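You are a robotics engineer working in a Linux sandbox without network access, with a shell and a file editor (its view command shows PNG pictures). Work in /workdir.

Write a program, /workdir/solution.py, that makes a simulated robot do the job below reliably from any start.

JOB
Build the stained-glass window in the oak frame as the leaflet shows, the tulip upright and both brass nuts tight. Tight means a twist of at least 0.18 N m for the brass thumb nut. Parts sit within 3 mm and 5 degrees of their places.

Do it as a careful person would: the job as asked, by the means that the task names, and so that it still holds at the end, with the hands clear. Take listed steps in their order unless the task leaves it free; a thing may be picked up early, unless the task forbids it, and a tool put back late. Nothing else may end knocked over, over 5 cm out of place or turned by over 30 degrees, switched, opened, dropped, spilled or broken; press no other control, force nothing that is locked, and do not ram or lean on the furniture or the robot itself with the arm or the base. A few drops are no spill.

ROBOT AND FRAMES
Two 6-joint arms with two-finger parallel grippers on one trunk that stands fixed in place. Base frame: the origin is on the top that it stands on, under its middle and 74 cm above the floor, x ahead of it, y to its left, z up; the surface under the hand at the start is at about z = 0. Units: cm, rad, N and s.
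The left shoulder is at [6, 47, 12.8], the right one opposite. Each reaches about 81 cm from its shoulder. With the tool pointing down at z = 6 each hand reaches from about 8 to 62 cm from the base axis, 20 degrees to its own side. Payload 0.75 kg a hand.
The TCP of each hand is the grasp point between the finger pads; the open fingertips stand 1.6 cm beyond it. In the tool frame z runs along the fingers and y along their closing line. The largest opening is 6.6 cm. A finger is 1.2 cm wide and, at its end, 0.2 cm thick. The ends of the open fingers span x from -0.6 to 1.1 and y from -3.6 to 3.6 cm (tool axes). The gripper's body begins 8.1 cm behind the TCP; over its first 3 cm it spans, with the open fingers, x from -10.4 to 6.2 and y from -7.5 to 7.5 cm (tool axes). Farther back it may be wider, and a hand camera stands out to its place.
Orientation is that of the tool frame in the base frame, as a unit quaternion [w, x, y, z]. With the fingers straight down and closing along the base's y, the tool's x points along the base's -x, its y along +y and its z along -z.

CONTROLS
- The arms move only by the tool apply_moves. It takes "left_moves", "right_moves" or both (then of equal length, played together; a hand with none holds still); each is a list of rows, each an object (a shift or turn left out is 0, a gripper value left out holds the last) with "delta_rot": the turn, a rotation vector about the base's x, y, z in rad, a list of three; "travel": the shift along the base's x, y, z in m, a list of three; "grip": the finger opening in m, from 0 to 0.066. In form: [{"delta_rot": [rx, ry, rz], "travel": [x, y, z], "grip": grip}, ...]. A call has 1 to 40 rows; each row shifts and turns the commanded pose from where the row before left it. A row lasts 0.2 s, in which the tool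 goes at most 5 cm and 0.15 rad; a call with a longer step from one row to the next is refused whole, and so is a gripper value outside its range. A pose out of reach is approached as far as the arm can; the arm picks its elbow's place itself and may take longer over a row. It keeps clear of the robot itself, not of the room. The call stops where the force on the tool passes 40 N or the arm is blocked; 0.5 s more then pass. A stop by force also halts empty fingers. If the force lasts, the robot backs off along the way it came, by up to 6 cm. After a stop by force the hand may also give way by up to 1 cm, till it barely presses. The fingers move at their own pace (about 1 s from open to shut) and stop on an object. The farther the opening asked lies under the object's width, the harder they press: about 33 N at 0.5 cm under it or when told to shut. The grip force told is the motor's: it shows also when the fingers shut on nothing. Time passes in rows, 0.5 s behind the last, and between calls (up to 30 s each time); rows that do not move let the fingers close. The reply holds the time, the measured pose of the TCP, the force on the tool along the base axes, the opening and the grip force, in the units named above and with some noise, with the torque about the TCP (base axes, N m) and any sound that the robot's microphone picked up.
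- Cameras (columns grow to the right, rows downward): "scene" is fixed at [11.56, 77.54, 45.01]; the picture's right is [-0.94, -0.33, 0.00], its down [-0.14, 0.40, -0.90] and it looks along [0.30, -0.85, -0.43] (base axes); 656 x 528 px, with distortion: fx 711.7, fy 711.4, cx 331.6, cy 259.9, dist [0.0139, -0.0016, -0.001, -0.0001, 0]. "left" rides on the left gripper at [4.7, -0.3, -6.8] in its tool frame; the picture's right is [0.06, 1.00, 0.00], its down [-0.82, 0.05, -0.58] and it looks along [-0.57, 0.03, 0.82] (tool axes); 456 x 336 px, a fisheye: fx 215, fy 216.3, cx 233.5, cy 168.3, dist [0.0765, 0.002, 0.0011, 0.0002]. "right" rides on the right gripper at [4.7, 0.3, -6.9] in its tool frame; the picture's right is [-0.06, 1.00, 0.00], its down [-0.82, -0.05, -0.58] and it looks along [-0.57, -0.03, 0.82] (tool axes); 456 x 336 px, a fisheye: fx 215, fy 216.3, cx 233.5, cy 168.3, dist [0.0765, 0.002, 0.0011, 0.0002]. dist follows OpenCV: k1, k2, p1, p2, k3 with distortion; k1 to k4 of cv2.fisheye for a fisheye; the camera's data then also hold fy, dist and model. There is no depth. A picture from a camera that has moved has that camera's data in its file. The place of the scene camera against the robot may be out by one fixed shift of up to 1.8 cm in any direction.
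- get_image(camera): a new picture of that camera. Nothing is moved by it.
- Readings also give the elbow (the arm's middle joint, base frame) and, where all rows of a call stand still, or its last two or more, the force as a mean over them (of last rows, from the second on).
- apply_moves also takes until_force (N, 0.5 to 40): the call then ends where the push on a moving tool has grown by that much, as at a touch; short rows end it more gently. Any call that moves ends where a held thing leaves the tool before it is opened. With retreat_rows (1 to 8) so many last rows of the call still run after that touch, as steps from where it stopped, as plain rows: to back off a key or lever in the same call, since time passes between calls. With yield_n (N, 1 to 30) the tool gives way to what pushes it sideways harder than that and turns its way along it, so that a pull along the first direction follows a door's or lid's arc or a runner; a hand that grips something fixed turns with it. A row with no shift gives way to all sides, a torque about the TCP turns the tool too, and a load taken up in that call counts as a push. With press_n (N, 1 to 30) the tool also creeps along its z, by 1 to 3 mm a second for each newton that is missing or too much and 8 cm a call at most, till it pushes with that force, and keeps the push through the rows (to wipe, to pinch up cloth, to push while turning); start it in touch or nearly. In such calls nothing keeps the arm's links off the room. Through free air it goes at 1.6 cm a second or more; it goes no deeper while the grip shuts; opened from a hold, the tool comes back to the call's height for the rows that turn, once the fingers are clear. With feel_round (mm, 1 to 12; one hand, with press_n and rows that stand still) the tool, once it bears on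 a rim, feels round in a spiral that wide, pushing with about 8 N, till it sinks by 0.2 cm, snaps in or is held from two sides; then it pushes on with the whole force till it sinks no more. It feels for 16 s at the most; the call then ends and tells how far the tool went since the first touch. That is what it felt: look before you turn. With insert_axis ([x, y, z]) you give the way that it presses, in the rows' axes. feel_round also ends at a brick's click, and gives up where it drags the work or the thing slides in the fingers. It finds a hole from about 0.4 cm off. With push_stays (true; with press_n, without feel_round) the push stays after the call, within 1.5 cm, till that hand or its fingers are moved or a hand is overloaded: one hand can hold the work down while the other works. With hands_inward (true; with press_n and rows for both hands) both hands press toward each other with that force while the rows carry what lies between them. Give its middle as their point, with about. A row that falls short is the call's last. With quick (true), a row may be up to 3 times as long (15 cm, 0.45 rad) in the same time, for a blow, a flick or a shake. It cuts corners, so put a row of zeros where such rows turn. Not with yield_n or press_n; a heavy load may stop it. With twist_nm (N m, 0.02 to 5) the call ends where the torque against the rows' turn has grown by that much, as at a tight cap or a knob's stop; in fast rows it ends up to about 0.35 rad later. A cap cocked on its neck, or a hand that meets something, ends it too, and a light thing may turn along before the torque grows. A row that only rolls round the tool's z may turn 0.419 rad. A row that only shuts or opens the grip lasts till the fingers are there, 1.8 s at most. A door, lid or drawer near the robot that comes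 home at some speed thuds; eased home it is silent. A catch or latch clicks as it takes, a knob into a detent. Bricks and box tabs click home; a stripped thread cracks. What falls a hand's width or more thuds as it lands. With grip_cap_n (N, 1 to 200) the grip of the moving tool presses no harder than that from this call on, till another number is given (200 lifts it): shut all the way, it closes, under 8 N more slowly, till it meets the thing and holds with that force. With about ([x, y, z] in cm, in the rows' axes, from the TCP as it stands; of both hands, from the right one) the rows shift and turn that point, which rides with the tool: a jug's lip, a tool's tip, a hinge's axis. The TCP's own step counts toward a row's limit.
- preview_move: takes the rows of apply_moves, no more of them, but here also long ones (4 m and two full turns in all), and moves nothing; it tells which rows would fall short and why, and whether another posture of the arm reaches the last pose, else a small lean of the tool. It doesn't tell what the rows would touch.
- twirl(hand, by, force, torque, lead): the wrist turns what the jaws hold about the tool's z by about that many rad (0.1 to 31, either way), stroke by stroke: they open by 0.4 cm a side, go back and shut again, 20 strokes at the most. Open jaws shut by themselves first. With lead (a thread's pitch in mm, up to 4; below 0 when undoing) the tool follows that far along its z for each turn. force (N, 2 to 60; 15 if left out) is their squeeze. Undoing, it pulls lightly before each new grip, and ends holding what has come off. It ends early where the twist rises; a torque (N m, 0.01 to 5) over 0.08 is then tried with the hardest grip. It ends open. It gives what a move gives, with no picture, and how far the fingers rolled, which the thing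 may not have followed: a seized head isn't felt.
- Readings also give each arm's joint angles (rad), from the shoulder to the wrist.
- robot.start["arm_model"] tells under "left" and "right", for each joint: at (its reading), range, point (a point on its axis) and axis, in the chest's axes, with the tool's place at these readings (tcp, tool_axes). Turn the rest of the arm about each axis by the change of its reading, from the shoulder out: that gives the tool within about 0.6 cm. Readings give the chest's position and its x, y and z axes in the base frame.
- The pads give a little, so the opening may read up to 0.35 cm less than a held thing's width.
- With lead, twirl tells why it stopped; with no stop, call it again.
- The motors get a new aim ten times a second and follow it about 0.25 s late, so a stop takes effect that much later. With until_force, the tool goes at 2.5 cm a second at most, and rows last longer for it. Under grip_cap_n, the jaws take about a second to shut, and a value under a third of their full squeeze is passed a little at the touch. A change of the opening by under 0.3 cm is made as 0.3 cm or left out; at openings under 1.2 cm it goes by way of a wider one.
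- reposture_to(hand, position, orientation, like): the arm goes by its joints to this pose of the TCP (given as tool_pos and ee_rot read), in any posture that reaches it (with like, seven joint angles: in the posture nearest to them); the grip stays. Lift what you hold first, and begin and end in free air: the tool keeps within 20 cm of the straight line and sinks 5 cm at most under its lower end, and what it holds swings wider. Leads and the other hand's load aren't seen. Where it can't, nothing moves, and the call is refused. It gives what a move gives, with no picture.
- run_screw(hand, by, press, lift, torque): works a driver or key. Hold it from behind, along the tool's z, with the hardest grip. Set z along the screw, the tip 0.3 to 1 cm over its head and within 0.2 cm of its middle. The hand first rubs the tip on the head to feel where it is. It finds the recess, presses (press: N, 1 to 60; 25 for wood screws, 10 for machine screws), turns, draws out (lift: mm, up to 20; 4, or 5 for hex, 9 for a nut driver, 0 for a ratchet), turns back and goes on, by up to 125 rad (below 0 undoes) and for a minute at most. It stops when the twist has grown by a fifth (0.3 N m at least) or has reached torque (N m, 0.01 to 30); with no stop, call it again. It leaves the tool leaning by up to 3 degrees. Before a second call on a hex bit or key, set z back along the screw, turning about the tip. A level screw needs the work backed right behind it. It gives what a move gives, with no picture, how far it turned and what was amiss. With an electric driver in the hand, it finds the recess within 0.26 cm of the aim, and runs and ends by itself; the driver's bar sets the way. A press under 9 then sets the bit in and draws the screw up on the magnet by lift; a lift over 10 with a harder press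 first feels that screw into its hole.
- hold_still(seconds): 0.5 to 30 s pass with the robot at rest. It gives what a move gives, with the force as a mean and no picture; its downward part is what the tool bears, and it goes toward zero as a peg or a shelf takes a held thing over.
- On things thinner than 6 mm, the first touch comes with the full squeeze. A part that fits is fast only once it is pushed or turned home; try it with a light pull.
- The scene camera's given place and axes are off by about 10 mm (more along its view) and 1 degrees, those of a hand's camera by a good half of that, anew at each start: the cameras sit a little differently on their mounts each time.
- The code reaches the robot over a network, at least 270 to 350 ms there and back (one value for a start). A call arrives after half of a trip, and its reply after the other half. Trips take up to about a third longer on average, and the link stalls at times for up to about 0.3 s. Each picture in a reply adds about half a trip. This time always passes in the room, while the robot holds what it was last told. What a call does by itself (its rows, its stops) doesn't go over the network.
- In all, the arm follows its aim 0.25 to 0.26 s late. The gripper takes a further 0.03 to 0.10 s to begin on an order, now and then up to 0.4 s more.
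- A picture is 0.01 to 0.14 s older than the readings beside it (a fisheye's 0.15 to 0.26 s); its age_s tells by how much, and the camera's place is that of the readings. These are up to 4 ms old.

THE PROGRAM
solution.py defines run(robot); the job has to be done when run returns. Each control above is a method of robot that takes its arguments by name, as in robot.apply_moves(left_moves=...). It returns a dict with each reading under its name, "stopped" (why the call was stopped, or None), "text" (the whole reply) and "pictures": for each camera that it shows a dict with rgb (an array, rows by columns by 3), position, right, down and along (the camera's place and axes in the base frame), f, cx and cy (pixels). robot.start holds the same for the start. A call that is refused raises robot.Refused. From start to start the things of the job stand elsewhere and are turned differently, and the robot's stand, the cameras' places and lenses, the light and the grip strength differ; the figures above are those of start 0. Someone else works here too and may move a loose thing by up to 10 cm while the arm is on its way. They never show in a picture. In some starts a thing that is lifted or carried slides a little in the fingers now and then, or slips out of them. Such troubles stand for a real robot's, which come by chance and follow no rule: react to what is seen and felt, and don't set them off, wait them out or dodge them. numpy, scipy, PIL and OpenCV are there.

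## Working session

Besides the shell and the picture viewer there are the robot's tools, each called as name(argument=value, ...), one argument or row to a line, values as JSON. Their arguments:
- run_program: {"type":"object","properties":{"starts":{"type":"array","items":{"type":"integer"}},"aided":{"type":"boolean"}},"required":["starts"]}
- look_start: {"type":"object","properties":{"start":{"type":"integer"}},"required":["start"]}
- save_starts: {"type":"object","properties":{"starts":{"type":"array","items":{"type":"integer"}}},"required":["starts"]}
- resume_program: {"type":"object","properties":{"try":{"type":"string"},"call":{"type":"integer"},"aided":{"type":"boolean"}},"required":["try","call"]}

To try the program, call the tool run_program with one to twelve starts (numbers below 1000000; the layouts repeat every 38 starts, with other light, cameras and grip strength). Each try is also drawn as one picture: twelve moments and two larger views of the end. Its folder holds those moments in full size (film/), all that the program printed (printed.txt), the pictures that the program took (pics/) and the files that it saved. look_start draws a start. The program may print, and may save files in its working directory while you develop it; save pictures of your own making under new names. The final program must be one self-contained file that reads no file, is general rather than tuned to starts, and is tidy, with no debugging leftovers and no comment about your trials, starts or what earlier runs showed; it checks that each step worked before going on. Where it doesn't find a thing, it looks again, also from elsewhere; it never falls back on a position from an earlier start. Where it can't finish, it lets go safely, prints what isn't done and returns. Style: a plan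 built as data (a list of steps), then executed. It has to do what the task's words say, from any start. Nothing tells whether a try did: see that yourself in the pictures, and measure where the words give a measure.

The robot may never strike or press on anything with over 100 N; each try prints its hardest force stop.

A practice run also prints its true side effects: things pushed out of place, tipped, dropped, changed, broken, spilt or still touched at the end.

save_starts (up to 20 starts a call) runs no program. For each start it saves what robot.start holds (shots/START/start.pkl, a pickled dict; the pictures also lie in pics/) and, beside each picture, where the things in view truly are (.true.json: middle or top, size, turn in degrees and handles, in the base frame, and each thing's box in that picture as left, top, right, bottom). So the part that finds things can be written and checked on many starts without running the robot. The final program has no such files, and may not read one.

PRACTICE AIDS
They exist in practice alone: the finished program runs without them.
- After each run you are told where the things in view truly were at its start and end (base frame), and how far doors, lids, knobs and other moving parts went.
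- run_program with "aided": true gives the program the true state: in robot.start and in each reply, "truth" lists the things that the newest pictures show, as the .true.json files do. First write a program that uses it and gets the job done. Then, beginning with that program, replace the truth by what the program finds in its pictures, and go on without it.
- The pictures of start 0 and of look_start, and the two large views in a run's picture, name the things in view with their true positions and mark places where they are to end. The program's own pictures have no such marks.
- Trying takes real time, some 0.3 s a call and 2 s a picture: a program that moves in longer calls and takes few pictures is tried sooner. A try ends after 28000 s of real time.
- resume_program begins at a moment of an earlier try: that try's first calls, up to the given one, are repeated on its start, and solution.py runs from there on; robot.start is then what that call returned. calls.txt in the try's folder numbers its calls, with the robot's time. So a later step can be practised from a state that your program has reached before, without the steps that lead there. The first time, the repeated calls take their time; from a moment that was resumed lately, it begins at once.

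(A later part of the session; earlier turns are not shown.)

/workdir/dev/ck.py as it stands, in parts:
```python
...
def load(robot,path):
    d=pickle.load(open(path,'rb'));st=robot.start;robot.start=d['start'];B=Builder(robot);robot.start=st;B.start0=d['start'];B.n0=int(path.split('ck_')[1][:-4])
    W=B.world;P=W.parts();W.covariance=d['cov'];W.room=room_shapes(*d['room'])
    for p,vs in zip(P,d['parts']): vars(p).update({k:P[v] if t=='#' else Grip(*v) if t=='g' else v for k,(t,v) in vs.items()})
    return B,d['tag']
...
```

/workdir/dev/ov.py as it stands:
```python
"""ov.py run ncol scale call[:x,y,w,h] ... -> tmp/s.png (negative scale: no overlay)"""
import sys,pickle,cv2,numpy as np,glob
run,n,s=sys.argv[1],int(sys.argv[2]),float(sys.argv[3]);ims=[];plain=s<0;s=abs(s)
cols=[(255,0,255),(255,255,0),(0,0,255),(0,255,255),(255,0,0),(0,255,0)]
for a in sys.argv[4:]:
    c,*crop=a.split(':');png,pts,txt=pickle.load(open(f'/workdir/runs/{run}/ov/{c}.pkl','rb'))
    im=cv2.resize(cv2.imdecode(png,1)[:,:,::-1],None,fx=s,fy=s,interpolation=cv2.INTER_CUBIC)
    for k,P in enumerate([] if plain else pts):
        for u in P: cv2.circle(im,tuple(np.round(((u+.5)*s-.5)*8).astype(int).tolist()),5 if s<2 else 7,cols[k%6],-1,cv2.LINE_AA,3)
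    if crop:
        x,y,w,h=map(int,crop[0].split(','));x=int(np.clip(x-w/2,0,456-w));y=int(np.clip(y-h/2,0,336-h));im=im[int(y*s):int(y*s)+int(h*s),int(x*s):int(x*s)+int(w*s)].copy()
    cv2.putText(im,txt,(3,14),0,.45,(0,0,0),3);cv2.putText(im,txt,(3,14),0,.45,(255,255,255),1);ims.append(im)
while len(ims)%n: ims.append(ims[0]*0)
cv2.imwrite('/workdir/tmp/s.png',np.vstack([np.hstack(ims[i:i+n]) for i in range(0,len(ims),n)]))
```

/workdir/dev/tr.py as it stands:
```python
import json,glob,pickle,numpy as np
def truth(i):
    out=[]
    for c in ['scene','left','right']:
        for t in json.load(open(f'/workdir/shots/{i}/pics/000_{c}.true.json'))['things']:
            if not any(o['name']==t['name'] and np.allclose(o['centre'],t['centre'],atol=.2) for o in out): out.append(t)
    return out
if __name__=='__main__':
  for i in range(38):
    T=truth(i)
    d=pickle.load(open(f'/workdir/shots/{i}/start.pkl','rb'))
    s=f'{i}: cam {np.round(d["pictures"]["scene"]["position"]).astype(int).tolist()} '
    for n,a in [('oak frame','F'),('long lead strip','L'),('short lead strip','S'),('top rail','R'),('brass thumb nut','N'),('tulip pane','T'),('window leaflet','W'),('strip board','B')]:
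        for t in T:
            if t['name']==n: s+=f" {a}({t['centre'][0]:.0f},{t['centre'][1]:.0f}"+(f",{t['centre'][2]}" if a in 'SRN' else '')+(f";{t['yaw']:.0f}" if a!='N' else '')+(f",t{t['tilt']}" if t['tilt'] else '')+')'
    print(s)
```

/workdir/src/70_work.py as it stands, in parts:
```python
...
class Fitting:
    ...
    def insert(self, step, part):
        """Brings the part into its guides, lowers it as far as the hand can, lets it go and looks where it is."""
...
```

```bash
cd /workdir && cat dev/replay.py | head -30; cat > dev/tq.py <<'E'
import sys,pickle,numpy as np
def records(run):
    f=open(f'/workdir/runs/{run}/rec.pkl','rb')
    while 1:
        try: yield pickle.load(f)
        except EOFError: return
np.set_printoptions(precision=2,suppress=True,linewidth=200)
for i,(n,k,r) in enumerate(records(sys.argv[1])):
    if 'twist_nm' in k and int(sys.argv[2])<=i<=int(sys.argv[3]):
        s=[a for a in k if a.endswith('_moves')][0].split('_')[0]
        print(i,s,len(k[s+'_moves']),r[s+'_wrist_torque'],r.get(s+'_mean force'),r[s+'_grip_force'],r[s+'_grip_width'],(r['stopped'] or '')[:30])
E
python3 dev/tq.py 020_start401 1040 1200
```

```text
from core import *
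from tr import truth
def records(run):
    out=[]
    with open(f'/workdir/runs/{run}/rec.pkl','rb') as f:
        while True:
            try: name,k,r=pickle.load(f)
            except Exception: return out
            out.append((name,k,r))
def unpack(p): return {**p,'rgb':cv2.imdecode(p['rgb'],1)}
def tp(t): return shift(*t['centre'][:2])@turn(Z,t['yaw']*DEG)
def survey_views(run,each=None):
    R=records(run);st=dict(R[0][2]);st['pictures']={c:unpack(p) for c,p in st['pictures'].items()}
    W=World(st);D=Driver(None,W);E=Eyes(None,W,D);V=[];A={a.side:a for a in W.arms}
    def got(v):
        V.append(v)
        if each: each(E,v)
    for a in W.arms: got(E.snap(a,st['pictures'][a.side]))
    for name,k,r in R[1:]:
        if name=='get_image': got(E.snap(A[k['camera']],unpack(r['pictures'][k['camera']])))
        else: D.take(r)
    return W,E,V
1040 right 14 [0.04, 0.08, 0.11] [2.54, 9.84, -0.07] 21.1 2.35 
1044 right 14 [-0.08, 0.1, 0.14] [2.73, 7.69, 2.41] 20.8 2.52 
1048 right 14 [0.07, 0.05, 0.11] [2.69, 10.26, 0.21] 20.6 2.33 
1053 right 14 [0.02, 0.08, 0.14] [3.06, 9.42, 0.94] 21.4 2.52 
1057 right 14 [0.15, 0.01, 0.13] [2.89, 10.4, 0.38] 21.2 2.35 
1061 right 14 [0.04, 0.1, 0.14] [1.76, 7.65, -0.31] 21.3 2.52 
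1066 right 14 [-0.09, 0.03, 0.17] [3.3, 9.21, 0.54] 21.0 2.35 
1070 right 14 [-0.05, 0.08, 0.17] [2.21, 6.43, 0.81] 20.8 2.52 
1074 right 14 [0.03, 0.1, 0.16] [1.86, 9.04, 0.29] 20.6 2.35 
1079 right 14 [-0.04, 0.08, 0.16] [1.79, 8.06, 0.24] 20.7 2.52 
1083 right 14 [-0.19, -0.05, 0.16] [2.65, 5.92, 0.41] 20.6 2.35 
1087 right 14 [-0.04, 0.14, 0.23] [3.48, 6.1, 1.63] 20.6 2.52 
1092 right 14 [-0.06, 0.0, 0.26] [3.51, 4.7, 0.53] 21.0 2.46 
1096 right 14 [-0.09, 0.27, 0.22] [-1.28, 9.0, 4.92] 20.8 0.94 
1100 right 14 [-0.01, 0.09, 0.24] [-0.85, 9.37, 1.45] 21.5 2.1 
1105 right 14 [-0.04, 0.03, 0.22] [0.39, 9.75, 1.13] 21.4 2.12 
1109 right 14 [0.01, 0.22, 0.14] [-1.43, 8.31, 4.74] 21.1 1.05 
1113 right 14 [-0.05, 0.01, 0.2] [3.08, 7.54, 0.92] 21.4 2.44 
1118 right 14 [0.09, 0.08, 0.13] [-1.1, 10.02, 0.39] 20.7 2.08 
1122 right 14 [-0.16, -0.01, 0.3] [2.11, 3.7, 2.5] 21.1 2.42 
1126 right 14 [-0.06, 0.04, 0.28] [0.37, 9.62, 2.1] 20.6 2.12 
1131 right 14 [0.08, 0.08, 0.05] [-0.98, 8.54, 4.1] 21.0 1.03 
1135 right 14 [-0.13, 0.06, 0.31] [2.97, 5.1, 2.1] 21.2 2.42 
1139 right 14 [-0.06, 0.01, 0.07] [-0.09, 9.46, 2.77] 21.2 2.12 
1144 right 14 [-0.02, 0.15, 0.25] [-0.07, 9.05, 2.82] 21.2 2.14 
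1148 right 14 [-0.14, -0.07, 0.29] [3.33, 7.31, 0.8] 21.0 2.42 
1152 right 14 [0.01, 0.12, 0.24] [-0.53, 9.35, 2.75] 21.3 2.14 
1169 right 14 [-0.03, 0.0, 0.28] [-0.07, 9.19, 2.24] 21.0 2.18 
1173 right 14 [-0.02, 0.09, 0.26] [-0.12, 9.29, 2.02] 20.9 2.18 
1178 right 14 [-0.06, 0.1, 0.22] [-0.08, 9.46, 1.48] 20.8 2.16 
1182 right 14 [-0.12, -0.05, 0.29] [2.96, 5.45, 1.3] 20.7 2.39 
1186 right 14 [-0.07, 0.28, 0.23] [-0.36, 8.92, 4.8] 21.2 0.97 
1191 right 14 [-0.06, 0.04, 0.33] [2.87, 6.93, -0.06] 20.7 2.39 
1195 right 14 [0.11, -0.04, -0.09] [2.85, 4.26, 1.01] 21.0 2.39 stopped in row 14 (right hand)
1199 right 14 [0.17, 0.02, 0.08] [-2.19, 7.11, 0.58] 20.7 2.14 
```

```bash
cd /workdir && awk '/^STEP 13/{p=1} p' runs/020_start413/log.txt | grep 'stroke\|TROUBLE\|located\|STOP' | cut -c1-110 | awk 'NR>18' | head -70
```

```text
  stroke 885 left lean 30 h 0.03 turned 119.75 False [(20.7, -171.0), (20.7, 9.0)]
  STOP 888 stopped in row 6 (left hand): the torque grew by the amount asked; the commanded pose is now the me
  stroke 889 left lean 30 h 0.0 turned 29.07 True [(20.7, -171.0), (20.7, 9.0)]
  STOP 892 stopped in row 15 (left hand): the held thing left the tool; the commanded pose is now the measured
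  stroke 893 left lean 31 h 0 turned 99.96 False [(20.7, -171.0), (20.7, 9.0)]
  STOP 897 stopped in row 14 (left hand): the held thing left the tool; the commanded pose is now the measured
  stroke 898 left lean 31 h 0 turned 95.38 False [(20.7, 45.0), (20.7, 10.0)]
  stroke 902 left lean 30 h 0 turned 118.12 False [(20.7, 45.0), (20.7, 10.0)]
  STOP 905 stopped in row 11 (left hand): the held thing left the tool; the commanded pose is now the measured
  stroke 906 left lean 32 h 0 turned 73.38 False [(20.7, 45.0), (20.7, 10.0)]
  STOP 910 stopped in row 15 (left hand): the held thing left the tool; the commanded pose is now the measured
  stroke 911 left lean 31 h 0 turned 98.44 False [(20.8, 44.0), (20.8, 10.0)]
  STOP 914 stopped in row 15 (left hand): the held thing left the tool; the commanded pose is now the measured
  stroke 915 left lean 31 h 0 turned 98.59 False [(20.8, 44.0), (20.8, 10.0)]
  STOP 918 stopped in row 15 (left hand): the held thing left the tool; the commanded pose is now the measured
  stroke 919 left lean 31 h 0 turned 99.02 False [(20.8, 44.0), (20.8, 10.0)]
  STOP 923 stopped in row 15 (left hand): the held thing left the tool; the commanded pose is now the measured
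  stroke 924 left lean 31 h 0 turned 100.39 False [(20.7, 43.0), (20.7, 10.0)]
  stroke 928 left lean 30 h 0 turned 118.39 False [(20.7, 43.0), (20.7, 10.0)]
  STOP 931 stopped in row 10 (left hand): the held thing left the tool; the commanded pose is now the measured
  stroke 932 left lean 32 h 0 turned 59.43 False [(20.7, 43.0), (20.7, 10.0)]
  STOP 936 stopped in row 15 (left hand): the held thing left the tool; the commanded pose is now the measured
  stroke 937 left lean 31 h 0 turned 101.17 False [(20.7, 42.0), (20.7, 10.0)]
 located 940 [-0.    0.06  0.23 -0.53  0.56 -0.09]
TROUBLE 940 the nut does not get tight
  stroke 952 left lean 30 h 0.19 turned 119.16 False [(20.7, 42.0), (20.7, 10.0)]
  STOP 955 stopped in row 14 (left hand): the held thing left the tool; the commanded pose is now the measured
  stroke 956 left lean 31 h 0.15 turned 96.94 False [(20.7, 42.0), (20.7, 10.0)]
  stroke 961 left lean 30 h 0.13 turned 119.12 False [(20.7, 42.0), (20.7, 10.0)]
  STOP 964 stopped in row 10 (left hand): the held thing left the tool; the commanded pose is now the measured
  stroke 965 left lean 32 h 0.09 turned 60.19 False [(20.7, 42.0), (20.7, 10.0)]
  STOP 968 stopped in row 15 (left hand): the held thing left the tool; the commanded pose is now the measured
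  stroke 969 left lean 31 h 0.08 turned 99.83 False [(20.7, 42.0), (20.7, 10.0)]
  STOP 973 stopped in row 15 (left hand): the held thing left the tool; the commanded pose is now the measured
  stroke 974 left lean 31 h 0.05 turned 104.03 False [(20.7, 41.0), (20.7, 10.0)]
  STOP 977 stopped in row 15 (left hand): the held thing left the tool; the commanded pose is now the measured
  stroke 978 left lean 31 h 0.02 turned 104.7 False [(20.7, 41.0), (20.7, 10.0)]
  STOP 981 stopped in row 16 (left hand): the held thing left the tool; the commanded pose is now the measured
  stroke 982 left lean 30 h 0 turned 105.74 False [(20.7, 41.0), (20.7, 10.0)]
  STOP 986 stopped in row 15 (left hand): the held thing left the tool; the commanded pose is now the measured
  stroke 987 left lean 31 h 0 turned 101.6 False [(20.7, 41.0), (20.7, 10.0)]
  STOP 990 stopped in row 15 (left hand): the held thing left the tool; the commanded pose is now the measured
  stroke 991 left lean 31 h 0 turned 100.81 False [(20.7, 41.0), (20.7, 10.0)]
  STOP 994 stopped in row 14 (left hand): the held thing left the tool; the commanded pose is now the measured
  stroke 995 left lean 31 h 0 turned 94.14 False [(20.7, 41.0), (20.7, 10.0)]
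  STOP 999 stopped in row 15 (left hand): the held thing left the tool; the commanded pose is now the measured
  stroke 1000 left lean 31 h 0 turned 104.82 False [(20.7, 40.0), (20.7, 10.0)]
  stroke 1004 left lean 30 h 0 turned 119.67 False [(20.7, 40.0), (20.7, 10.0)]
  STOP 1007 stopped in row 11 (left hand): the held thing left the tool; the commanded pose is now the measure
  stroke 1008 left lean 31 h 0 turned 67.64 False [(20.7, 40.0), (20.7, 10.0)]
  STOP 1012 stopped in row 15 (left hand): the held thing left the tool; the commanded pose is now the measure
  stroke 1013 left lean 31 h 0 turned 102.83 False [(20.7, 40.0), (20.7, 10.0)]
  STOP 1016 stopped in row 15 (left hand): the held thing left the tool; the commanded pose is now the measure
  stroke 1017 left lean 31 h 0 turned 101.82 False [(20.7, 40.0), (20.7, 10.0)]
  STOP 1020 stopped in row 15 (left hand): the held thing left the tool; the commanded pose is now the measure
  stroke 1021 left lean 30 h 0 turned 103.95 False [(20.7, 40.0), (20.7, 10.0)]
  STOP 1025 stopped in row 15 (left hand): the held thing left the tool; the commanded pose is now the measure
  stroke 1026 left lean 31 h 0 turned 100.29 False [(20.7, 39.0), (20.7, 10.0)]
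 located 1029 [ 0.02  0.06  0.23 -0.26  0.51  0.04]
TROUBLE 1029 the nut does not get tight
  stroke 1040 left lean 30 h 0.15 turned 120.36 False [(20.7, 39.0), (20.7, 11.0)]
  STOP 1043 stopped in row 12 (left hand): the held thing left the tool; the commanded pose is now the measure
  stroke 1044 left lean 32 h 0.11 turned 76.48 False [(20.7, 39.0), (20.7, 11.0)]
  STOP 1048 stopped in row 15 (left hand): the held thing left the tool; the commanded pose is now the measure
  stroke 1049 left lean 31 h 0.09 turned 103.79 False [(20.7, 39.0), (20.7, 11.0)]
  stroke 1053 left lean 30 h 0.06 turned 120.12 False [(20.7, 39.0), (20.7, 11.0)]
  STOP 1056 stopped in row 13 (left hand): the held thing left the tool; the commanded pose is now the measure
  stroke 1057 left lean 32 h 0.03 turned 85.0 False [(20.7, 39.0), (20.7, 11.0)]
  STOP 1061 stopped in row 15 (left hand): the held thing left the tool; the commanded pose is now the measure
  stroke 1062 left lean 31 h 0.01 turned 103.86 False [(20.7, 38.0), (20.7, 11.0)]
```

```bash
cd /workdir && awk '/^STEP 13/{p=1} p' runs/020_start386/log.txt | grep -v '^   try\|^CK' | cut -c1-170 | head -40; echo ======; awk '/^STEP 7/{p=1} p' runs/020_start384/log.txt | grep -v '^   try\|^CK' | cut -c1-200 | head -60
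```

```text
STEP 13 brass nut
  reach 727 brass nut [60.76 -3.21  1.55] right w 2.56 open 4.6 cost 2.97 askew [0. 0. 0.] misses 0
  pic 727 r  oa0.69 oa0.70 lo0.00 lo0.00 to0.77 br0.79 br0.77
    TRUTH 732 brass thumb nut [69.2 -4.3  1.5] 135.0 0
  pic 732 r  br0.01 br0.02
TROUBLE 733 the brass nut is not seen where it was
 SEARCH 733 brass nut [60.76 -3.21  1.55]
  pic 736 r 
 found 738 [69.51 -4.78  1.52] [ 0.   -0.01  1.  ]
  reach 738 brass nut [69.51 -4.78  1.52] right w 2.56 open 4.6 cost 13.43 askew [-24.   0.  -0.] misses 1
  pic 738 r  st0.75 pa0.76 br0.90
  pic 743 r  br0.71 br0.72
  pic 745 r  br0.64 br0.63
TROUBLE 749 the fingers missed the brass nut
 SEARCH 749 brass nut [69.28 -4.79  1.56]
    TRUTH 752 brass thumb nut [69.3 -3.9  1.5] 135.0 0
  pic 752 r 
 found 754 [69.37 -4.33  1.6 ] [ 0.01 -0.02  1.  ]
  reach 754 brass nut [69.37 -4.33  1.6 ] right w 2.56 open 4.6 cost 14.67 askew [-24.   0.   0.] misses 2
  pic 754 r  br0.85
  pic 758 r  br0.64 br0.66
  pic 760 r  br0.65 br0.65
TROUBLE 764 the fingers missed the brass nut
 SEARCH 764 brass nut [69.22 -4.35  1.58]
    TRUTH 767 brass thumb nut [69.3 -3.7  1.5] 131.0 0
  pic 767 r 
 found 769 [69.54 -4.16  1.55] [0.01 0.   1.  ]
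TROUBLE 769 no hand can bring the brass nut to its place
 SEARCH 769 brass nut [69.54 -4.16  1.55]
  pic 769 r  br0.91
  pic 771 r 
 found 773 [69.44 -4.08  1.65] [ 0. -0.  1.]
TROUBLE 773 no hand can bring the brass nut to its place
 SEARCH 773 brass nut [69.44 -4.08  1.65]
  pic 773 r  br0.87
  pic 775 r 
 found 777 [69.52 -4.18  1.65] [-0.  0.  1.]
TROUBLE 777 no hand can bring the brass nut to its place
 SEARCH 777 brass nut [69.52 -4.18  1.65]
  pic 777 r  br0.91
======
STEP 7 short strip
  pic 384 r  oa0.70 oa0.68 lo0.66 lo0.62 sh0.75 sh0.71 sh0.81 sh0.69 sh0.82 sh0.59
  reach 385 short strip [ 17.83 -24.02   0.58] right w 0.9 open 2.9 cost 10.59 askew [12. -0.  0.] misses 0
  pic 389 r  sh0.47 sh0.45
  pic 391 r  sh0.29 sh0.29
TROUBLE 392 the short strip is not seen where it was
 SEARCH 392 short strip [ 17.76 -24.     0.63]
  pic 395 r 
  pic 397 r  oa0.74 st0.81
  pic 399 r 
 found 401 [28.22 -9.43  0.32] [ 0.07 -0.09  0.99]
TROUBLE 401 no hand can bring the short strip to its place
 SEARCH 401 short strip [28.22 -9.43  0.32]
  pic 401 r  oa0.74 st0.83 sh0.33 sh0.48
  pic 404 r 
  pic 406 r  oa0.72 pa0.71 sh0.39 sh0.37 sh0.39 sh0.47
 found 410 [ 17.9  -24.05   0.59] [-0.1   0.02  1.  ]
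  reach 410 short strip [ 17.9  -24.05   0.59] right w 0.9 open 2.9 cost 10.92 askew [0. 0. 0.] misses 1
  pic 410 r  oa0.68 st0.76 pa0.76 sh0.46
  pic 414 r  sh0.39 sh0.47
  pic 416 r  sh0.41 sh0.41
TROUBLE 420 the fingers missed the short strip
 SEARCH 420 short strip [ 17.82 -23.92   0.6 ]
  pic 423 r 
  pic 425 r  st0.89
  pic 427 r 
  pic 429 r  oa0.75 sh0.36 sh0.46 sh0.55 sh0.34
  pic 432 l 
  pic 434 l 
  pic 436 l 
  pic 438 l 
  pic 440 l 
  pic 443 r 
  pic 445 r 
  pic 447 r 
  pic 449 r 
  pic 451 r 
 found 453 [ 12.98 -61.17   0.55] [0.11 0.03 0.99]
TROUBLE 453 no hand can bring the short strip to its place
 SEARCH 453 short strip [ 12.98 -61.17   0.55]
  pic 453 r  st0.90 sh0.09
  pic 455 r 
 found 457 [ 22.27 -52.88   0.59] [-0.02 -0.    1.  ]
  reach 457 short strip [ 22.27 -52.88   0.59] right w 0.9 open 2.9 cost 9.44 askew [0. 0. 0.] misses 2
  pic 457 r  st0.74 sh0.26 sh0.28 sh0.36
  pic 461 r  sh0.23 sh0.18
TROUBLE 462 the short strip is not seen where it was
 SEARCH 462 short strip [ 22.27 -52.88   0.59]
  pic 465 r 
 found 467 [ 29.01 -44.44   0.55] [ 0.01 -0.02  1.  ]
  reach 467 short strip [ 29.01 -44.44   0.55] right w 0.9 open 2.9 cost 12.71 askew [0. 0. 0.] misses 3
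  pic 467 r  st0.76 sh0.27 sh0.32 sh0.26
  pic 472 r  sh0.33 sh0.34
  pic 474 r  sh0.43 sh0.43
  STOP 475 stopped in row 5 (right hand): the force on the tool passed its limit at 53 N (the readings are from after the stop); the commanded pose is now the measured one stops so far: 1, the hardest
TROUBLE 476 the fingers do not get round the short strip
 SEARCH 476 short strip [ 28.7  -44.32   0.52]
    TRUTH 479 top rail [ 25.2 -47.8   1.4] 51.0 3
  pic 479 r 
  pic 481 r  st0.70 sh0.25 sh0.19 sh0.24
```

```bash
cd /workdir && awk '/^STEP 12/{p=1} p' runs/020_start411/log.txt | grep -v '^   try\|^CK\|^    at' | cut -c1-170 | sed -n 10,32p; for r in 380 392 406; do grep -B7 'TROUBLE.*out of reach' runs/020_start$r/log.txt | grep -v '^   try' | cut -c1-170; echo; done
```

```text
    held-err 730 [-0.18 -0.19  0.16] tilt 4 0
  hold 730 2.31 [  -0.16   -0.02    0.02  -60.91   -0.47 -168.36]
  pic 730 r  br0.59 br0.62
    held-err 731 [-0.16 -0.2   0.14] tilt 4 1
 over 731 release 0.0 watch True lean 19 frame-err [ 0.11 -0.21]
  pic 731 l  oa0.83 lo0.74 lo0.66 to0.74 br0.62
    held-err 733 [ 0.05 -0.24  0.07] tilt 3 0
  hold 733 2.31 [  -0.17   -0.02    0.06  -61.63   -0.49 -168.09]
  pic 733 r  br0.60 br0.61
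    held-err 734 [ 0.05 -0.24  0.06] tilt 3 0
  pic 734 l  oa0.79 lo0.77 lo0.67 to0.75 br0.63
  stud 1.34
  pic 743 l 
 located 744 [0.03 0.03 0.7  0.96 0.93 0.08]
  pic 744 r  oa0.60 oa0.56 lo0.00 lo0.00 to0.81 br0.68
  reach 745 brass nut [34.96 -6.79 22.88] right w 2.56 open 3.6 cost 0.0 askew [0. 0. 0.] misses 0
TROUBLE 749 a pose is out of reach
  reach 749 brass nut [34.96 -6.79 22.88] right w 2.56 open 3.6 cost 0.0 askew [0. 0. 0.] misses 0
TROUBLE 752 a pose is out of reach
  reach 752 brass nut [34.96 -6.79 22.88] right w 2.56 open 3.6 cost 0.0 askew [0. 0. 0.] misses 0
TROUBLE 755 a pose is out of reach
  reach 755 brass nut [34.96 -6.79 22.88] right w 2.56 open 3.6 cost 0.0 askew [0. 0. 0.] misses 0
TROUBLE 758 a pose is out of reach
    at 322 2.11 [1.2  1.21] z [13.04 13.21] F [ 3.56 -5.21  0.77]
    at 323 2.19 [1.55 1.55] z [14.52 14.56] F [-1.44  1.71 -2.58]
    at 324 1.95 [1.35 1.35] z [14.79 14.77] F [ 1.08 -1.46  0.03]
  STOP 326 out of reach 
    at 326 1.96 [1.33 1.34] z [14.82 14.81] F [-1.11  0.83 -1.87]
    at 327 1.46 [1.18 1.16] z [13.89 13.88] F [-2.18  2.64 -1.84]
    at 328 1.43 [0.98 0.98] z [13.34 13.36] F [ 0.89 -1.98  2.03]
TROUBLE 328 a pose is out of reach

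  STOP 1490 out of reach 
    at 1490 -0.06 [-0.23 -0.28] z [10.02  9.2 ] F [1.67 7.39 1.62]
  STOP 1492 out of reach 
    at 1492 -0.06 [-0.24 -0.3 ] z [10.04  9.22] F [1.83 6.64 1.21]
  STOP 1494 out of reach 
    at 1494 -0.09 [-0.25 -0.3 ] z [10.07  9.26] F [1.4  5.9  0.68]
    at 1495 -0.12 [-0.24 -0.25] z [10.82  9.98] F [-0.55 -1.42 -4.03]
TROUBLE 1495 a pose is out of reach

    at 647 -0.04 [0.01 0.01] z [0.84 0.84] F [1.15 1.19 2.8 ]
  pic 650 l 
 located 651 [-0.06 -0.07  0.66 -0.53  0.12  0.01]
CK 651 (12, 'screw') t=1749 cpu=87
  pic 651 r  oa0.65 oa0.64 lo0.00 lo0.00 to0.32 br0.82
  reach 652 brass nut [ 39.02 -10.18  22.84] right w 2.56 open 3.6 cost 0.0 askew [0. 0. 0.] misses 0
TROUBLE 656 a pose is out of reach
```

```bash
cd /workdir && python3 dev/ov.py 020_start384 3 1.3 389 391 410 414 416 406; cp tmp/s.png tmp/a.png; python3 dev/ov.py 020_start386 3 1.3 738 743 745 754 758 760; cp tmp/s.png tmp/b.png; cat > dev/tx.py <<'E'
import sys,pickle,numpy as np
def records(run):
    f=open(f'/workdir/runs/{run}/rec.pkl','rb')
    while 1:
        try: yield pickle.load(f)
        except EOFError: return
if __name__=='__main__':
  W=set(map(int,sys.argv[2:]))
  for i,(n,k,r) in enumerate(records(sys.argv[1])):
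    if i in W or not W and 'out of reach' in r.get('text',''):
        print(i,n,{a:(len(b) if isinstance(b,list) else b) for a,b in k.items()},[l[:300] for l in r['text'].split('\n') if 'reach' in l or 'width' in l or 'angles' in l or 'tool_pos' in l] if W else [l[60:260] for l in r['text'].split('\n') if 'out of reach' in l]+[r[list(k)[0].split('_')[0]+'_joint angles']])
E
for r in runs/020*; do echo $r; python3 dev/tx.py $(basename $r) | head -4; done
```

```text
runs/020_start380
325 apply_moves {'left_moves': 10} ['w 1 (row 1: the arm is stretched; short by 0.5 cm and 0.0 rad)', [0.937, 0.738, 0.0, 0.302, 0.042, 2.093, -0.661]]
runs/020_start383
runs/020_start384
runs/020_start386
runs/020_start389
runs/020_start392
1485 apply_moves {'right_moves': 14} ["ow 6 (row 6: the arm would meet the robot's body; short by 0.2 cm and 0.052 rad)", [1.335, 0.194, 0.0, 1.372, -0.169, 1.496, -1.927]]
1487 apply_moves {'right_moves': 11} ["ow 3 (row 3: the arm would meet the robot's body; short by 0.1 cm and 0.052 rad)", [1.34, 0.192, 0.0, 1.374, -0.182, 1.494, -1.922]]
1489 apply_moves {'right_moves': 11} ["ow 1 (row 1: the arm would meet the robot's body; short by 0.4 cm and 0.017 rad)", [1.34, 0.19, 0.0, 1.375, -0.182, 1.494, -1.922]]
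1491 apply_moves {'right_moves': 11} ["ow 1 (row 1: the arm would meet the robot's body; short by 0.4 cm and 0.017 rad)", [1.34, 0.188, 0.0, 1.377, -0.182, 1.494, -1.922]]
runs/020_start393
runs/020_start399
runs/020_start401
703 apply_moves {'left_moves': 40} ["w 7 (row 7: the arm can't take that pose from this posture; short by 0.9 cm and 0.035 rad)", [0.428, -0.955, 0.0, 1.751, -0.276, 1.499, 0.005]]
runs/020_start406
runs/020_start411
runs/020_start413
```

View /workdir/tmp/a.png

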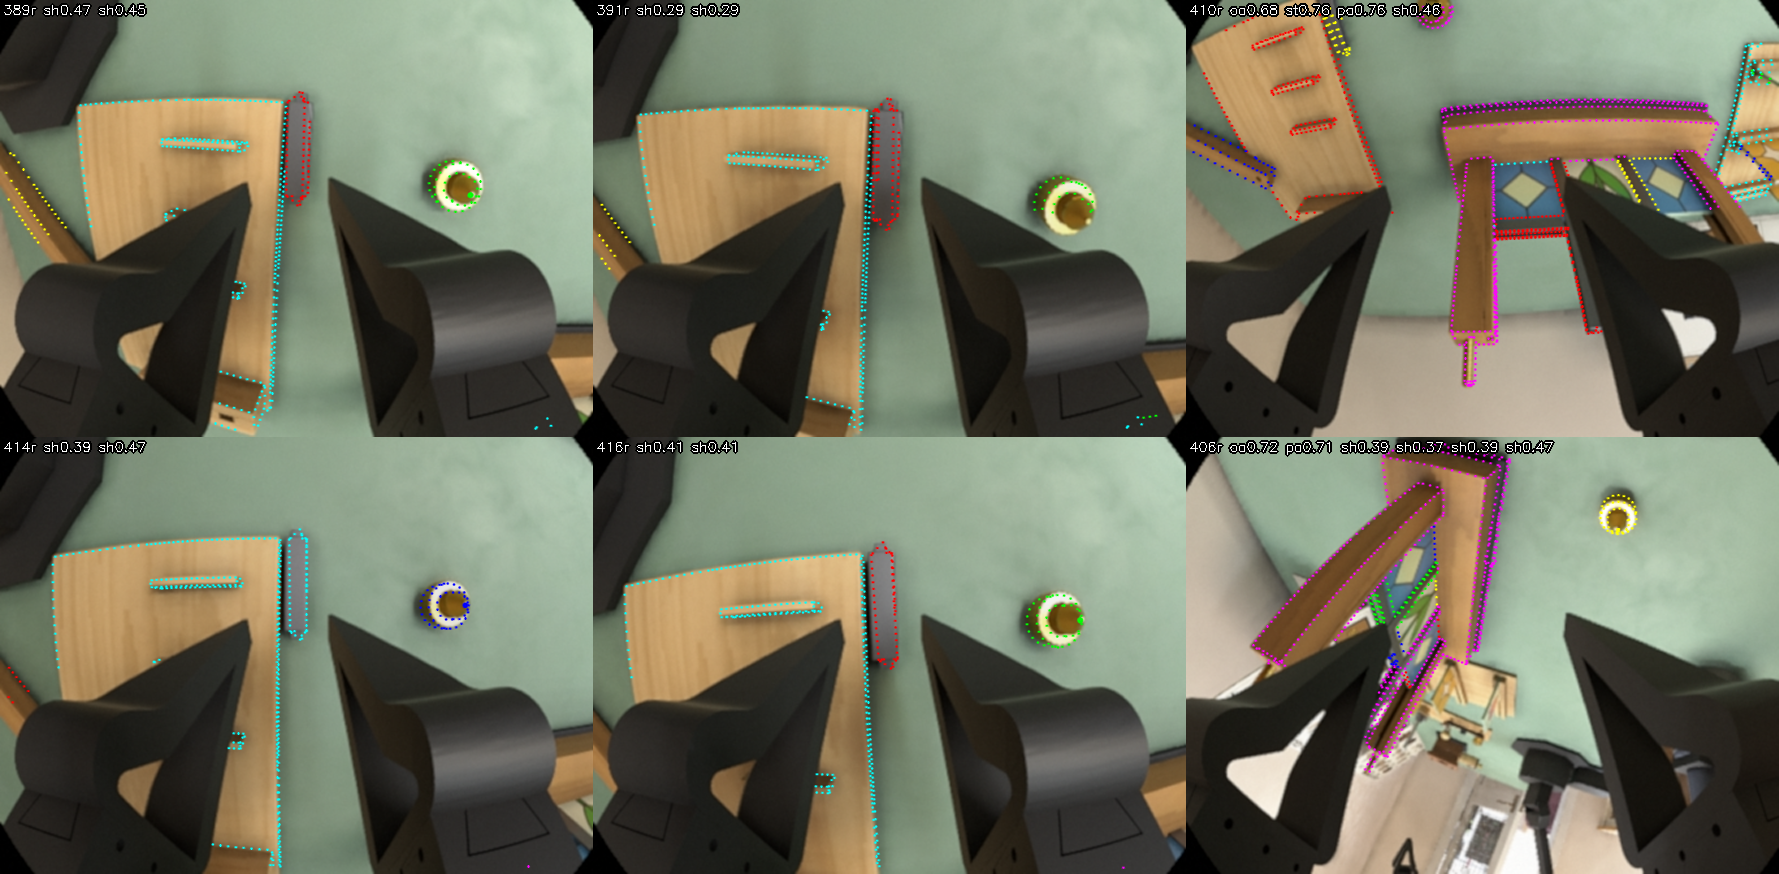

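View /workdir/tmp/b.png

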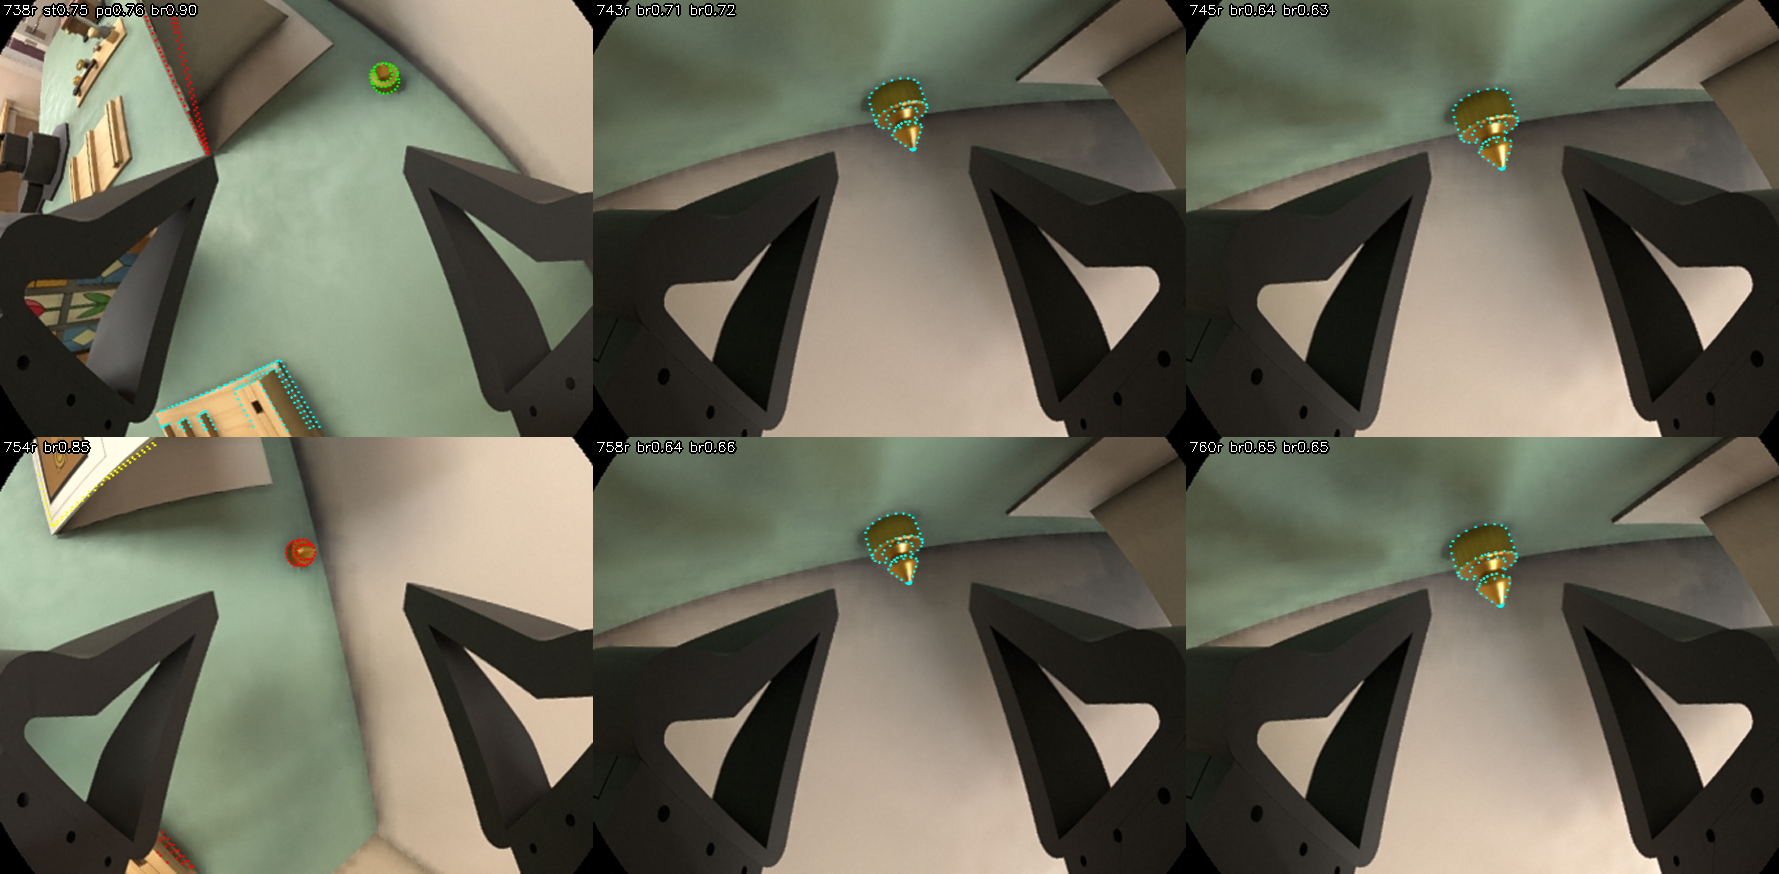

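```bash
cd /workdir && python3 dev/tx.py 020_start386 746 747 761 762 | cut -c1-420; grep -n 'TRUTH\|TROUBLE\|STEP\|reach\|SOUND' runs/020_start384/log.txt | sed -n '/STEP 5/,/STEP 7/p' | cut -c1-150 | head -40; python3 - <<'E'
import sys;sys.path.insert(0,'dev')
from tr import truth
for i in range(38):
    T=truth(i)
    print(i,[(round(t['centre'][0]),round(t['centre'][1]),t['centre'][2],t['tilt']) for t in T if 'short' in t['name']],[(round(t['centre'][0]),round(t['centre'][1]),t['tilt']) for t in T if 'nut' in t['name']],[(round(t['centre'][0]),round(t['centre'][1]),t['yaw']) for t in T if 'frame' in t['name']])
E
```

```text
746 apply_moves {'right_moves': 9} ['left_tool_pos: [30.06, 42.08, 33.45]', 'left_grip_width: 6.6', 'left_joint angles: [0.166, -0.517, 0.0, 1.724, 0.044, 1.621, -0.126]', 'right_tool_pos: [68.31, -4.46, 2.86]', 'right_grip_width: 4.61', 'right_joint angles: [0.616, 1.121, 0.0, 0.672, -0.171, 0.374, 0.463]']
747 apply_moves {'right_moves': 2} ['left_tool_pos: [30.06, 42.08, 33.45]', 'left_grip_width: 6.6', 'left_joint angles: [0.166, -0.517, 0.0, 1.724, 0.044, 1.621, -0.126]', 'right_tool_pos: [68.56, -4.61, 3.02]', 'right_grip_width: 1.92', 'right_joint angles: [0.613, 1.121, 0.0, 0.67, -0.173, 0.367, 0.461]']
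761 apply_moves {'right_moves': 8} ['left_tool_pos: [30.06, 42.08, 33.45]', 'left_grip_width: 6.6', 'left_joint angles: [0.166, -0.517, 0.0, 1.724, 0.044, 1.621, -0.126]', 'right_tool_pos: [68.23, -4.08, 2.67]', 'right_grip_width: 4.61', 'right_joint angles: [0.621, 1.131, 0.0, 0.658, -0.187, 0.374, 0.473]']
762 apply_moves {'right_moves': 2} ['left_tool_pos: [30.06, 42.08, 33.45]', 'left_grip_width: 6.6', 'left_joint angles: [0.166, -0.517, 0.0, 1.724, 0.044, 1.621, -0.126]', 'right_tool_pos: [68.49, -4.28, 2.83]', 'right_grip_width: 1.92', 'right_joint angles: [0.618, 1.133, 0.0, 0.651, -0.182, 0.374, 0.463]']
341:STEP 5 short strip
344:  reach 287 short strip [ 46.42 -11.49   0.55] right w 0.9 open 2.9 cost 2.9 askew [0. 0. 0.] misses 0
352:TROUBLE 299 the short strip has slipped out of the fingers
355:    TRUTH 302 short lead strip [45.6 -7.6  0.5] 137.0 90
356:    TRUTH 302 crank [29.2 47.5  3. ] 0.0 0
366:  reach 304 short strip [ 33.23 -32.88   1.42] right w 0.9 open 2.2 cost 6.12 askew [0. 0. 0.] misses 0
403:    TRUTH 340 short lead strip [33.  -9.8 11.3] 88.0 0
411:STEP 6 short strip
414:  reach 342 short strip [45.35 -7.95  0.54] right w 0.9 open 2.9 cost 6.04 askew [0. 0. 0.] misses 0
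424:  reach 355 short strip [17.84  1.88 40.26] left w 0.9 open 2.9 cost 15.08 askew [0. 0. 0.] misses 0
451:    TRUTH 383 short lead strip [33.2 -3.3 11.3] 89.0 0
464:STEP 7 short strip
0 [(28, 8, 0.6, 0), (19, -16, 0.6, 0), (20, -4, 0.6, 0)] [(28, -40, 0), (14, -5, 0)] [(37, 0, -92.0)]
1 [(43, -15, 0.6, 0), (24, 5, 0.6, 0), (19, -16, 0.6, 0)] [(53, -28, 0), (12, -27, 0)] [(34, -1, -90.0)]
2 [(15, -8, 0.6, 0), (16, 7, 0.6, 0), (34, -19, 1.4, 0)] [(39, -40, 0), (14, -30, 0)] [(37, 1, 121.0)]
3 [(9, -13, 0.6, 0), (40, -35, 1.4, 0), (13, -19, 0.6, 0)] [(23, -37, 0), (50, -18, 0)] [(24, -5, -98.0)]
4 [(47, -11, 0.6, 0), (34, -33, 1.4, 0), (18, -24, 0.5, 90)] [(19, -15, 0), (46, 0, 0)] [(33, -3, 89.0)]
5 [(19, 4, 0.6, 0), (27, -33, 1.4, 0), (50, -1, 0.6, 0)] [(27, -13, 0), (47, -13, 0)] [(37, -3, -94.0)]
6 [(53, -8, 0.6, 0), (22, -15, 0.6, 0), (36, -27, 1.4, 0)] [(60, -17, 0), (61, -3, 0)] [(28, -3, 19.0)]
7 [(51, -14, 0.6, 0), (44, -14, 0.6, 0), (25, -13, 0.6, 0)] [(15, -14, 0), (48, -8, 0)] [(26, -1, -10.0)]
8 [(48, -2, 0.6, 0), (49, -25, 0.6, 0), (18, -20, 0.6, 0)] [(57, 0, 0), (12, -13, 0)] [(29, 1, 59.0)]
9 [(48, -40, 0.6, 0), (50, -34, 0.6, 0), (22, -5, 0.6, 0)] [(18, -48, 0), (32, -42, 0)] [(43, -17, -11.0)]
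10 [(18, -4, 0.6, 0), (21, 5, 0.6, 0), (15, -16, 0.6, 0)] [(43, 0, 0), (24, -27, 0)] [(32, -7, -89.0)]
11 [(37, -31, 1.4, 0), (16, -21, 0.6, 0), (32, -44, 0.6, 0)] [(4, -19, 0), (32, -12, 0)] [(34, 0, 175.0)]
12 [(40, -35, 1.4, 0), (46, -11, 0.6, 0)] [(42, -2, 0), (1, -24, 0)] [(20, -5, 10.0)]
13 [(19, 7, 0.6, 0), (18, -21, 0.6, 0), (38, -17, 0.6, 0)] [(37, 6, 0), (44, -17, 0)] [(34, -6, -174.0)]
14 [(54, -29, 0.6, 0), (30, -59, 0.6, 0), (43, -57, 0.6, 0)] [(38, -22, 0), (32, -53, 0)] [(14, -20, -137.0)]
15 [(21, -13, 0.6, 0), (52, -10, 0.6, 0), (14, -11, 0.6, 0)] [(20, 1, 0), (48, -22, 0)] [(39, -2, -96.0)]
16 [(33, -36, 1.4, 0), (13, -32, 0.6, 0), (14, -9, 0.6, 0)] [(30, -43, 0), (45, -15, 0)] [(39, -7, -179.0)]
17 [(26, -11, 0.6, 0), (25, -30, 1.4, 18), (19, 7, 0.6, 0)] [(44, -10, 0), (13, -21, 0)] [(35, -3, -93.0)]
18 [(30, -23, 1.3, 16), (25, -14, 0.6, 0), (14, -25, 0.6, 0)] [(44, -15, 0), (58, -27, 0)] [(29, 6, -163.0)]
19 [(17, -18, 0.6, 0), (10, -11, 0.6, 0), (13, -28, 0.6, 0)] [(47, 3, 0), (44, -25, 0)] [(43, -13, 15.0)]
20 [(22, -16, 0.6, 0), (20, -25, 0.6, 0), (46, -13, 0.6, 0)] [(56, -9, 0), (25, 7, 0)] [(35, -3, -91.0)]
21 [(31, -25, 1.1, 14), (16, 2, 0.6, 0), (44, -12, 0.6, 0)] [(38, -32, 0), (36, -5, 0)] [(19, -9, 178.0)]
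22 [(25, -12, 0.6, 0), (50, -17, 0.6, 0), (17, -25, 0.6, 0)] [(54, -2, 0), (32, -13, 0)] [(32, 2, -173.0)]
23 [(25, -14, 0.6, 0), (45, -6, 0.6, 0), (36, -42, 0.6, 0)] [(18, -9, 0), (20, -3, 0)] [(36, -1, -89.0)]
24 [(25, -21, 1.4, 0), (53, -14, 0.6, 0), (17, -26, 0.6, 0)] [(40, -33, 0), (29, -32, 0)] [(34, 1, 143.0)]
25 [(32, -34, 1.4, 0), (27, -2, 0.6, 0), (51, -20, 0.6, 0)] [(49, 8, 0), (6, -21, 0)] [(51, -4, -174.0)]
26 [(24, -3, 0.6, 0), (14, -6, 0.6, 0), (26, -30, 0.5, 90)] [(52, -2, 0), (54, -7, 0)] [(37, 0, -82.0)]
27 [(14, 2, 0.6, 0), (25, -27, 1.4, 0), (33, -13, 0.6, 0)] [(7, -14, 0), (54, -4, 0)] [(34, 0, -166.0)]
28 [(17, -39, 0.6, 0), (39, -2, 0.6, 0), (32, -26, 0.5, 90)] [(12, -9, 0), (42, -8, 0)] [(26, -4, -83.0)]
29 [(47, -37, 0.6, 0), (28, -30, 1.4, 0), (30, -45, 0.6, 0)] [(38, -15, 0), (0, -26, 0)] [(20, -4, -118.0)]
30 [(52, -16, 0.6, 0), (35, -42, 0.6, 0), (18, -7, 0.6, 0)] [(45, 12, 0), (16, -22, 0)] [(33, 1, 82.0)]
31 [(51, -29, 0.6, 0), (44, 3, 0.6, 0), (28, -30, 1.4, 0)] [(14, -22, 0), (45, -3, 0)] [(24, -6, 177.0)]
32 [(17, -2, 0.6, 0), (12, -18, 0.6, 0), (10, -30, 0.6, 0)] [(2, -14, 0), (46, -28, 0)] [(41, -12, -179.0)]
33 [(30, -18, 0.6, 0), (45, -24, 0.6, 0), (32, -39, 0.6, 0)] [(48, -12, 0), (48, -34, 0)] [(29, -4, -157.0)]
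34 [(53, -6, 0.6, 0), (25, -3, 0.6, 0), (34, -38, 0.6, 0)] [(35, -22, 0), (44, -5, 0)] [(35, -2, -92.0)]
35 [(51, -23, 0.6, 0), (18, -29, 0.6, 0), (41, -40, 0.6, 0)] [(56, -12, 0), (48, -37, 0)] [(31, -2, 3.0)]
36 [(21, -20, 0.6, 0), (37, -40, 1.4, 0), (28, -38, 1.4, 0)] [(35, -49, 0), (47, -15, 0)] [(24, -4, -17.0)]
37 [(28, -43, 1.4, 0), (45, -18, 0.6, 0), (23, -27, 0.8, 6)] [(23, -19, 0), (26, -39, 0)] [(13, 0, -80.0)]
```

```bash
cd /workdir && awk '/^STEP 2/{p=1} /^STEP 3/{p=0} p' runs/020_start392/log.txt | grep -v '^   try\|^CK' | cut -c1-150 | head -70
```

```text
STEP 2 blue pane
  pic 198 r  oa0.72 lo0.18 lo0.83
  reach 199 blue pane [23.82 17.61  4.6 ] right w 0.4 open 2.4 cost 12.62 askew [0. 0. 0.] misses 0
  pic 203 r  pa0.73 bl0.87
  pic 205 r  pa0.64 pa0.64 bl0.74
  shut 207 0.29 lean 31 [-0.31 -0.   -0.06  0.    0.83 -0.  ]
    held-err 209 [-0.15 -0.12 -0.02] tilt 0 0
  hold 209 0.29 [-0.21 -0.01 -0.03 -0.18 -1.04  0.07]
  pic 209 r  bl0.62 bl0.68
    held-err 213 [ 0.09 -0.09 -0.04] tilt 0 0
  hold 213 0.29 [  -1.17   -0.02   -0.55   90.38   -0.17 -154.29]
  pic 213 r  bl0.56 bl0.56
    held-err 214 [ 0.07 -0.1  -0.08] tilt 0 0
 over 214 release 7.5 watch True lean 31 frame-err [-0.02 -0.21]
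  pic 214 l  oa0.69 oa0.69 lo0.72 lo0.77 bl0.55
    at 215 0.01 [-0.02 -0.02] z [16.41 16.42] F [4.17 9.27 3.2 ]
    held-err 216 [-0.03 -0.16  0.08] tilt 0 0
  hold 216 0.29 [  -1.16   -0.01   -0.55   90.75   -0.52 -154.07]
  pic 216 r  bl0.54 bl0.55
    held-err 217 [-0.03 -0.16  0.08] tilt 0 0
  pic 217 l  oa0.70 oa0.70 lo0.73 lo0.79 bl0.54
    at 218 -0.11 [-0.29 -0.3 ] z [16.26 16.29] F [4.71 9.25 3.37]
    at 219 -0.17 [-0.34 -0.31] z [15.95 15.96] F [3.57 8.45 9.12]
    at 220 -0.16 [-0.32 -0.34] z [16.69 16.65] F [-3.38 -7.79 -5.07]
    at 221 -0.22 [-0.41 -0.36] z [16.29 16.32] F [ 4.62 10.15  3.58]
    at 222 -0.22 [-0.17 -0.15] z [16.22 16.22] F [4.55 9.92 3.48]
    at 223 -0.12 [-0.28 -0.27] z [16.35 16.35] F [4.54 9.36 3.22]
    at 224 -0.12 [-0.27 -0.29] z [15.97 16.01] F [ 4.17  8.41 10.  ]
    at 225 -0.09 [-0.18 -0.2 ] z [16.67 16.66] F [-3.66 -7.95 -4.85]
    at 226 -0.23 [-0.49 -0.48] z [16.22 16.21] F [ 4.4  10.12  3.65]
    at 227 -0.2 [-0.42 -0.44] z [16.3  16.29] F [4.46 9.98 3.48]
    at 228 -0.1 [-0.34 -0.3 ] z [16.39 16.4 ] F [4.4  8.98 2.87]
    at 229 -0.05 [-0.28 -0.31] z [15.96 16.01] F [ 4.28  8.36 10.35]
    at 230 -0.14 [-0.21 -0.24] z [16.52 16.55] F [-3.42 -7.71 -4.8 ]
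    at 231 -0.12 [-0.34 -0.33] z [16.47 16.48] F [2.76 5.85 0.84]
    at 232 -0.11 [-0.34 -0.31] z [15.97 15.99] F [ 4.25  7.82 10.42]
    at 233 -0.18 [-0.22 -0.23] z [16.65 16.65] F [-3.38 -7.57 -4.59]
    at 234 -0.01 [-0.02  0.02] z [16.38 16.35] F [ 4.82 10.41  3.93]
    held-err 235 [-0.06 -0.13  0.01] tilt 1 0
  hold 235 0.29 [  -1.17   -0.02   -0.54   90.52   -0.66 -154.17]
  pic 235 r  bl0.55 bl0.56
    held-err 236 [-0.07 -0.14 -0.  ] tilt 1 0
  pic 236 l  oa0.69 oa0.69 lo0.71 lo0.80 bl0.52
    at 237 -0.19 [-0.35 -0.38] z [16.32 16.32] F [ 4.36 10.33  3.32]
    at 238 -0.19 [-0.37 -0.37] z [15.97 16.  ] F [4.52 7.22 8.82]
    at 239 -0.22 [-0.25 -0.23] z [16.68 16.68] F [-2.15 -6.26 -3.85]
    at 240 -0.02 [-0.47 -0.48] z [16.41 16.41] F [ 4.73 10.25  3.63]
    at 241 -0.06 [-0.39 -0.36] z [16.26 16.27] F [ 4.78 10.26  3.6 ]
    at 242 -0.1 [-0.32 -0.35] z [15.95 15.99] F [4.83 6.95 9.66]
    at 243 -0.28 [-0.15 -0.17] z [16.68 16.65] F [-3.41 -7.97 -4.86]
    at 244 -0.17 [-0.32 -0.31] z [16.1  16.12] F [4.59 9.85 3.2 ]
    at 245 -0.16 [-0.16 -0.14] z [16.42 16.43] F [4.57 9.94 3.53]
    at 246 -0.15 [-0.33 -0.32] z [16.27 16.27] F [ 4.36 10.11  3.58]
    at 247 -0.09 [-0.2  -0.22] z [16.37 16.36] F [ 5.05 10.32  3.57]
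    at 248 -0.12 [-0.21 -0.2 ] z [15.96 15.97] F [4.34 7.05 7.45]
    at 249 -0.26 [-0.16 -0.13] z [16.66 16.65] F [-3.02 -7.7  -4.6 ]
    at 250 -0.29 [-0.52 -0.52] z [16.34 16.33] F [ 4.62 10.04  3.66]
    at 251 -0.28 [-0.35 -0.37] z [16.34 16.36] F [2.68 6.13 1.01]
    at 252 -0.13 [-0.39 -0.35] z [16.2  16.21] F [ 4.68 10.02  3.27]
    at 253 -0.2 [-0.48 -0.49] z [15.94 15.96] F [3.8  7.09 9.48]
    at 254 -0.2 [-0.35 -0.34] z [16.71 16.68] F [-3.5  -8.25 -4.98]
    at 255 -0.04 [ 0.01 -0.  ] z [16.6  16.57] F [3.73 8.22 2.59]
    held-err 256 [-0.05 -0.09  0.03] tilt 1 0
  hold 256 0.29 [  -1.17   -0.01   -0.54   90.74   -0.9  -154.04]
  pic 256 r  bl0.57 bl0.57
    held-err 257 [-0.05 -0.09  0.03] tilt 1 0
  pic 257 l  oa0.70 oa0.69 lo0.73 lo0.85 bl0.53
    at 258 0.07 [-0.36 -0.37] z [16.18 16.22] F [ 4.76 10.05  3.69]
    at 259 -0.03 [-0.39 -0.38] z [16.19 16.19] F [4.55 9.68 3.4 ]
    at 260 -0.1 [-0.26 -0.26] z [16.25 16.26] F [4.68 9.77 3.47]
```

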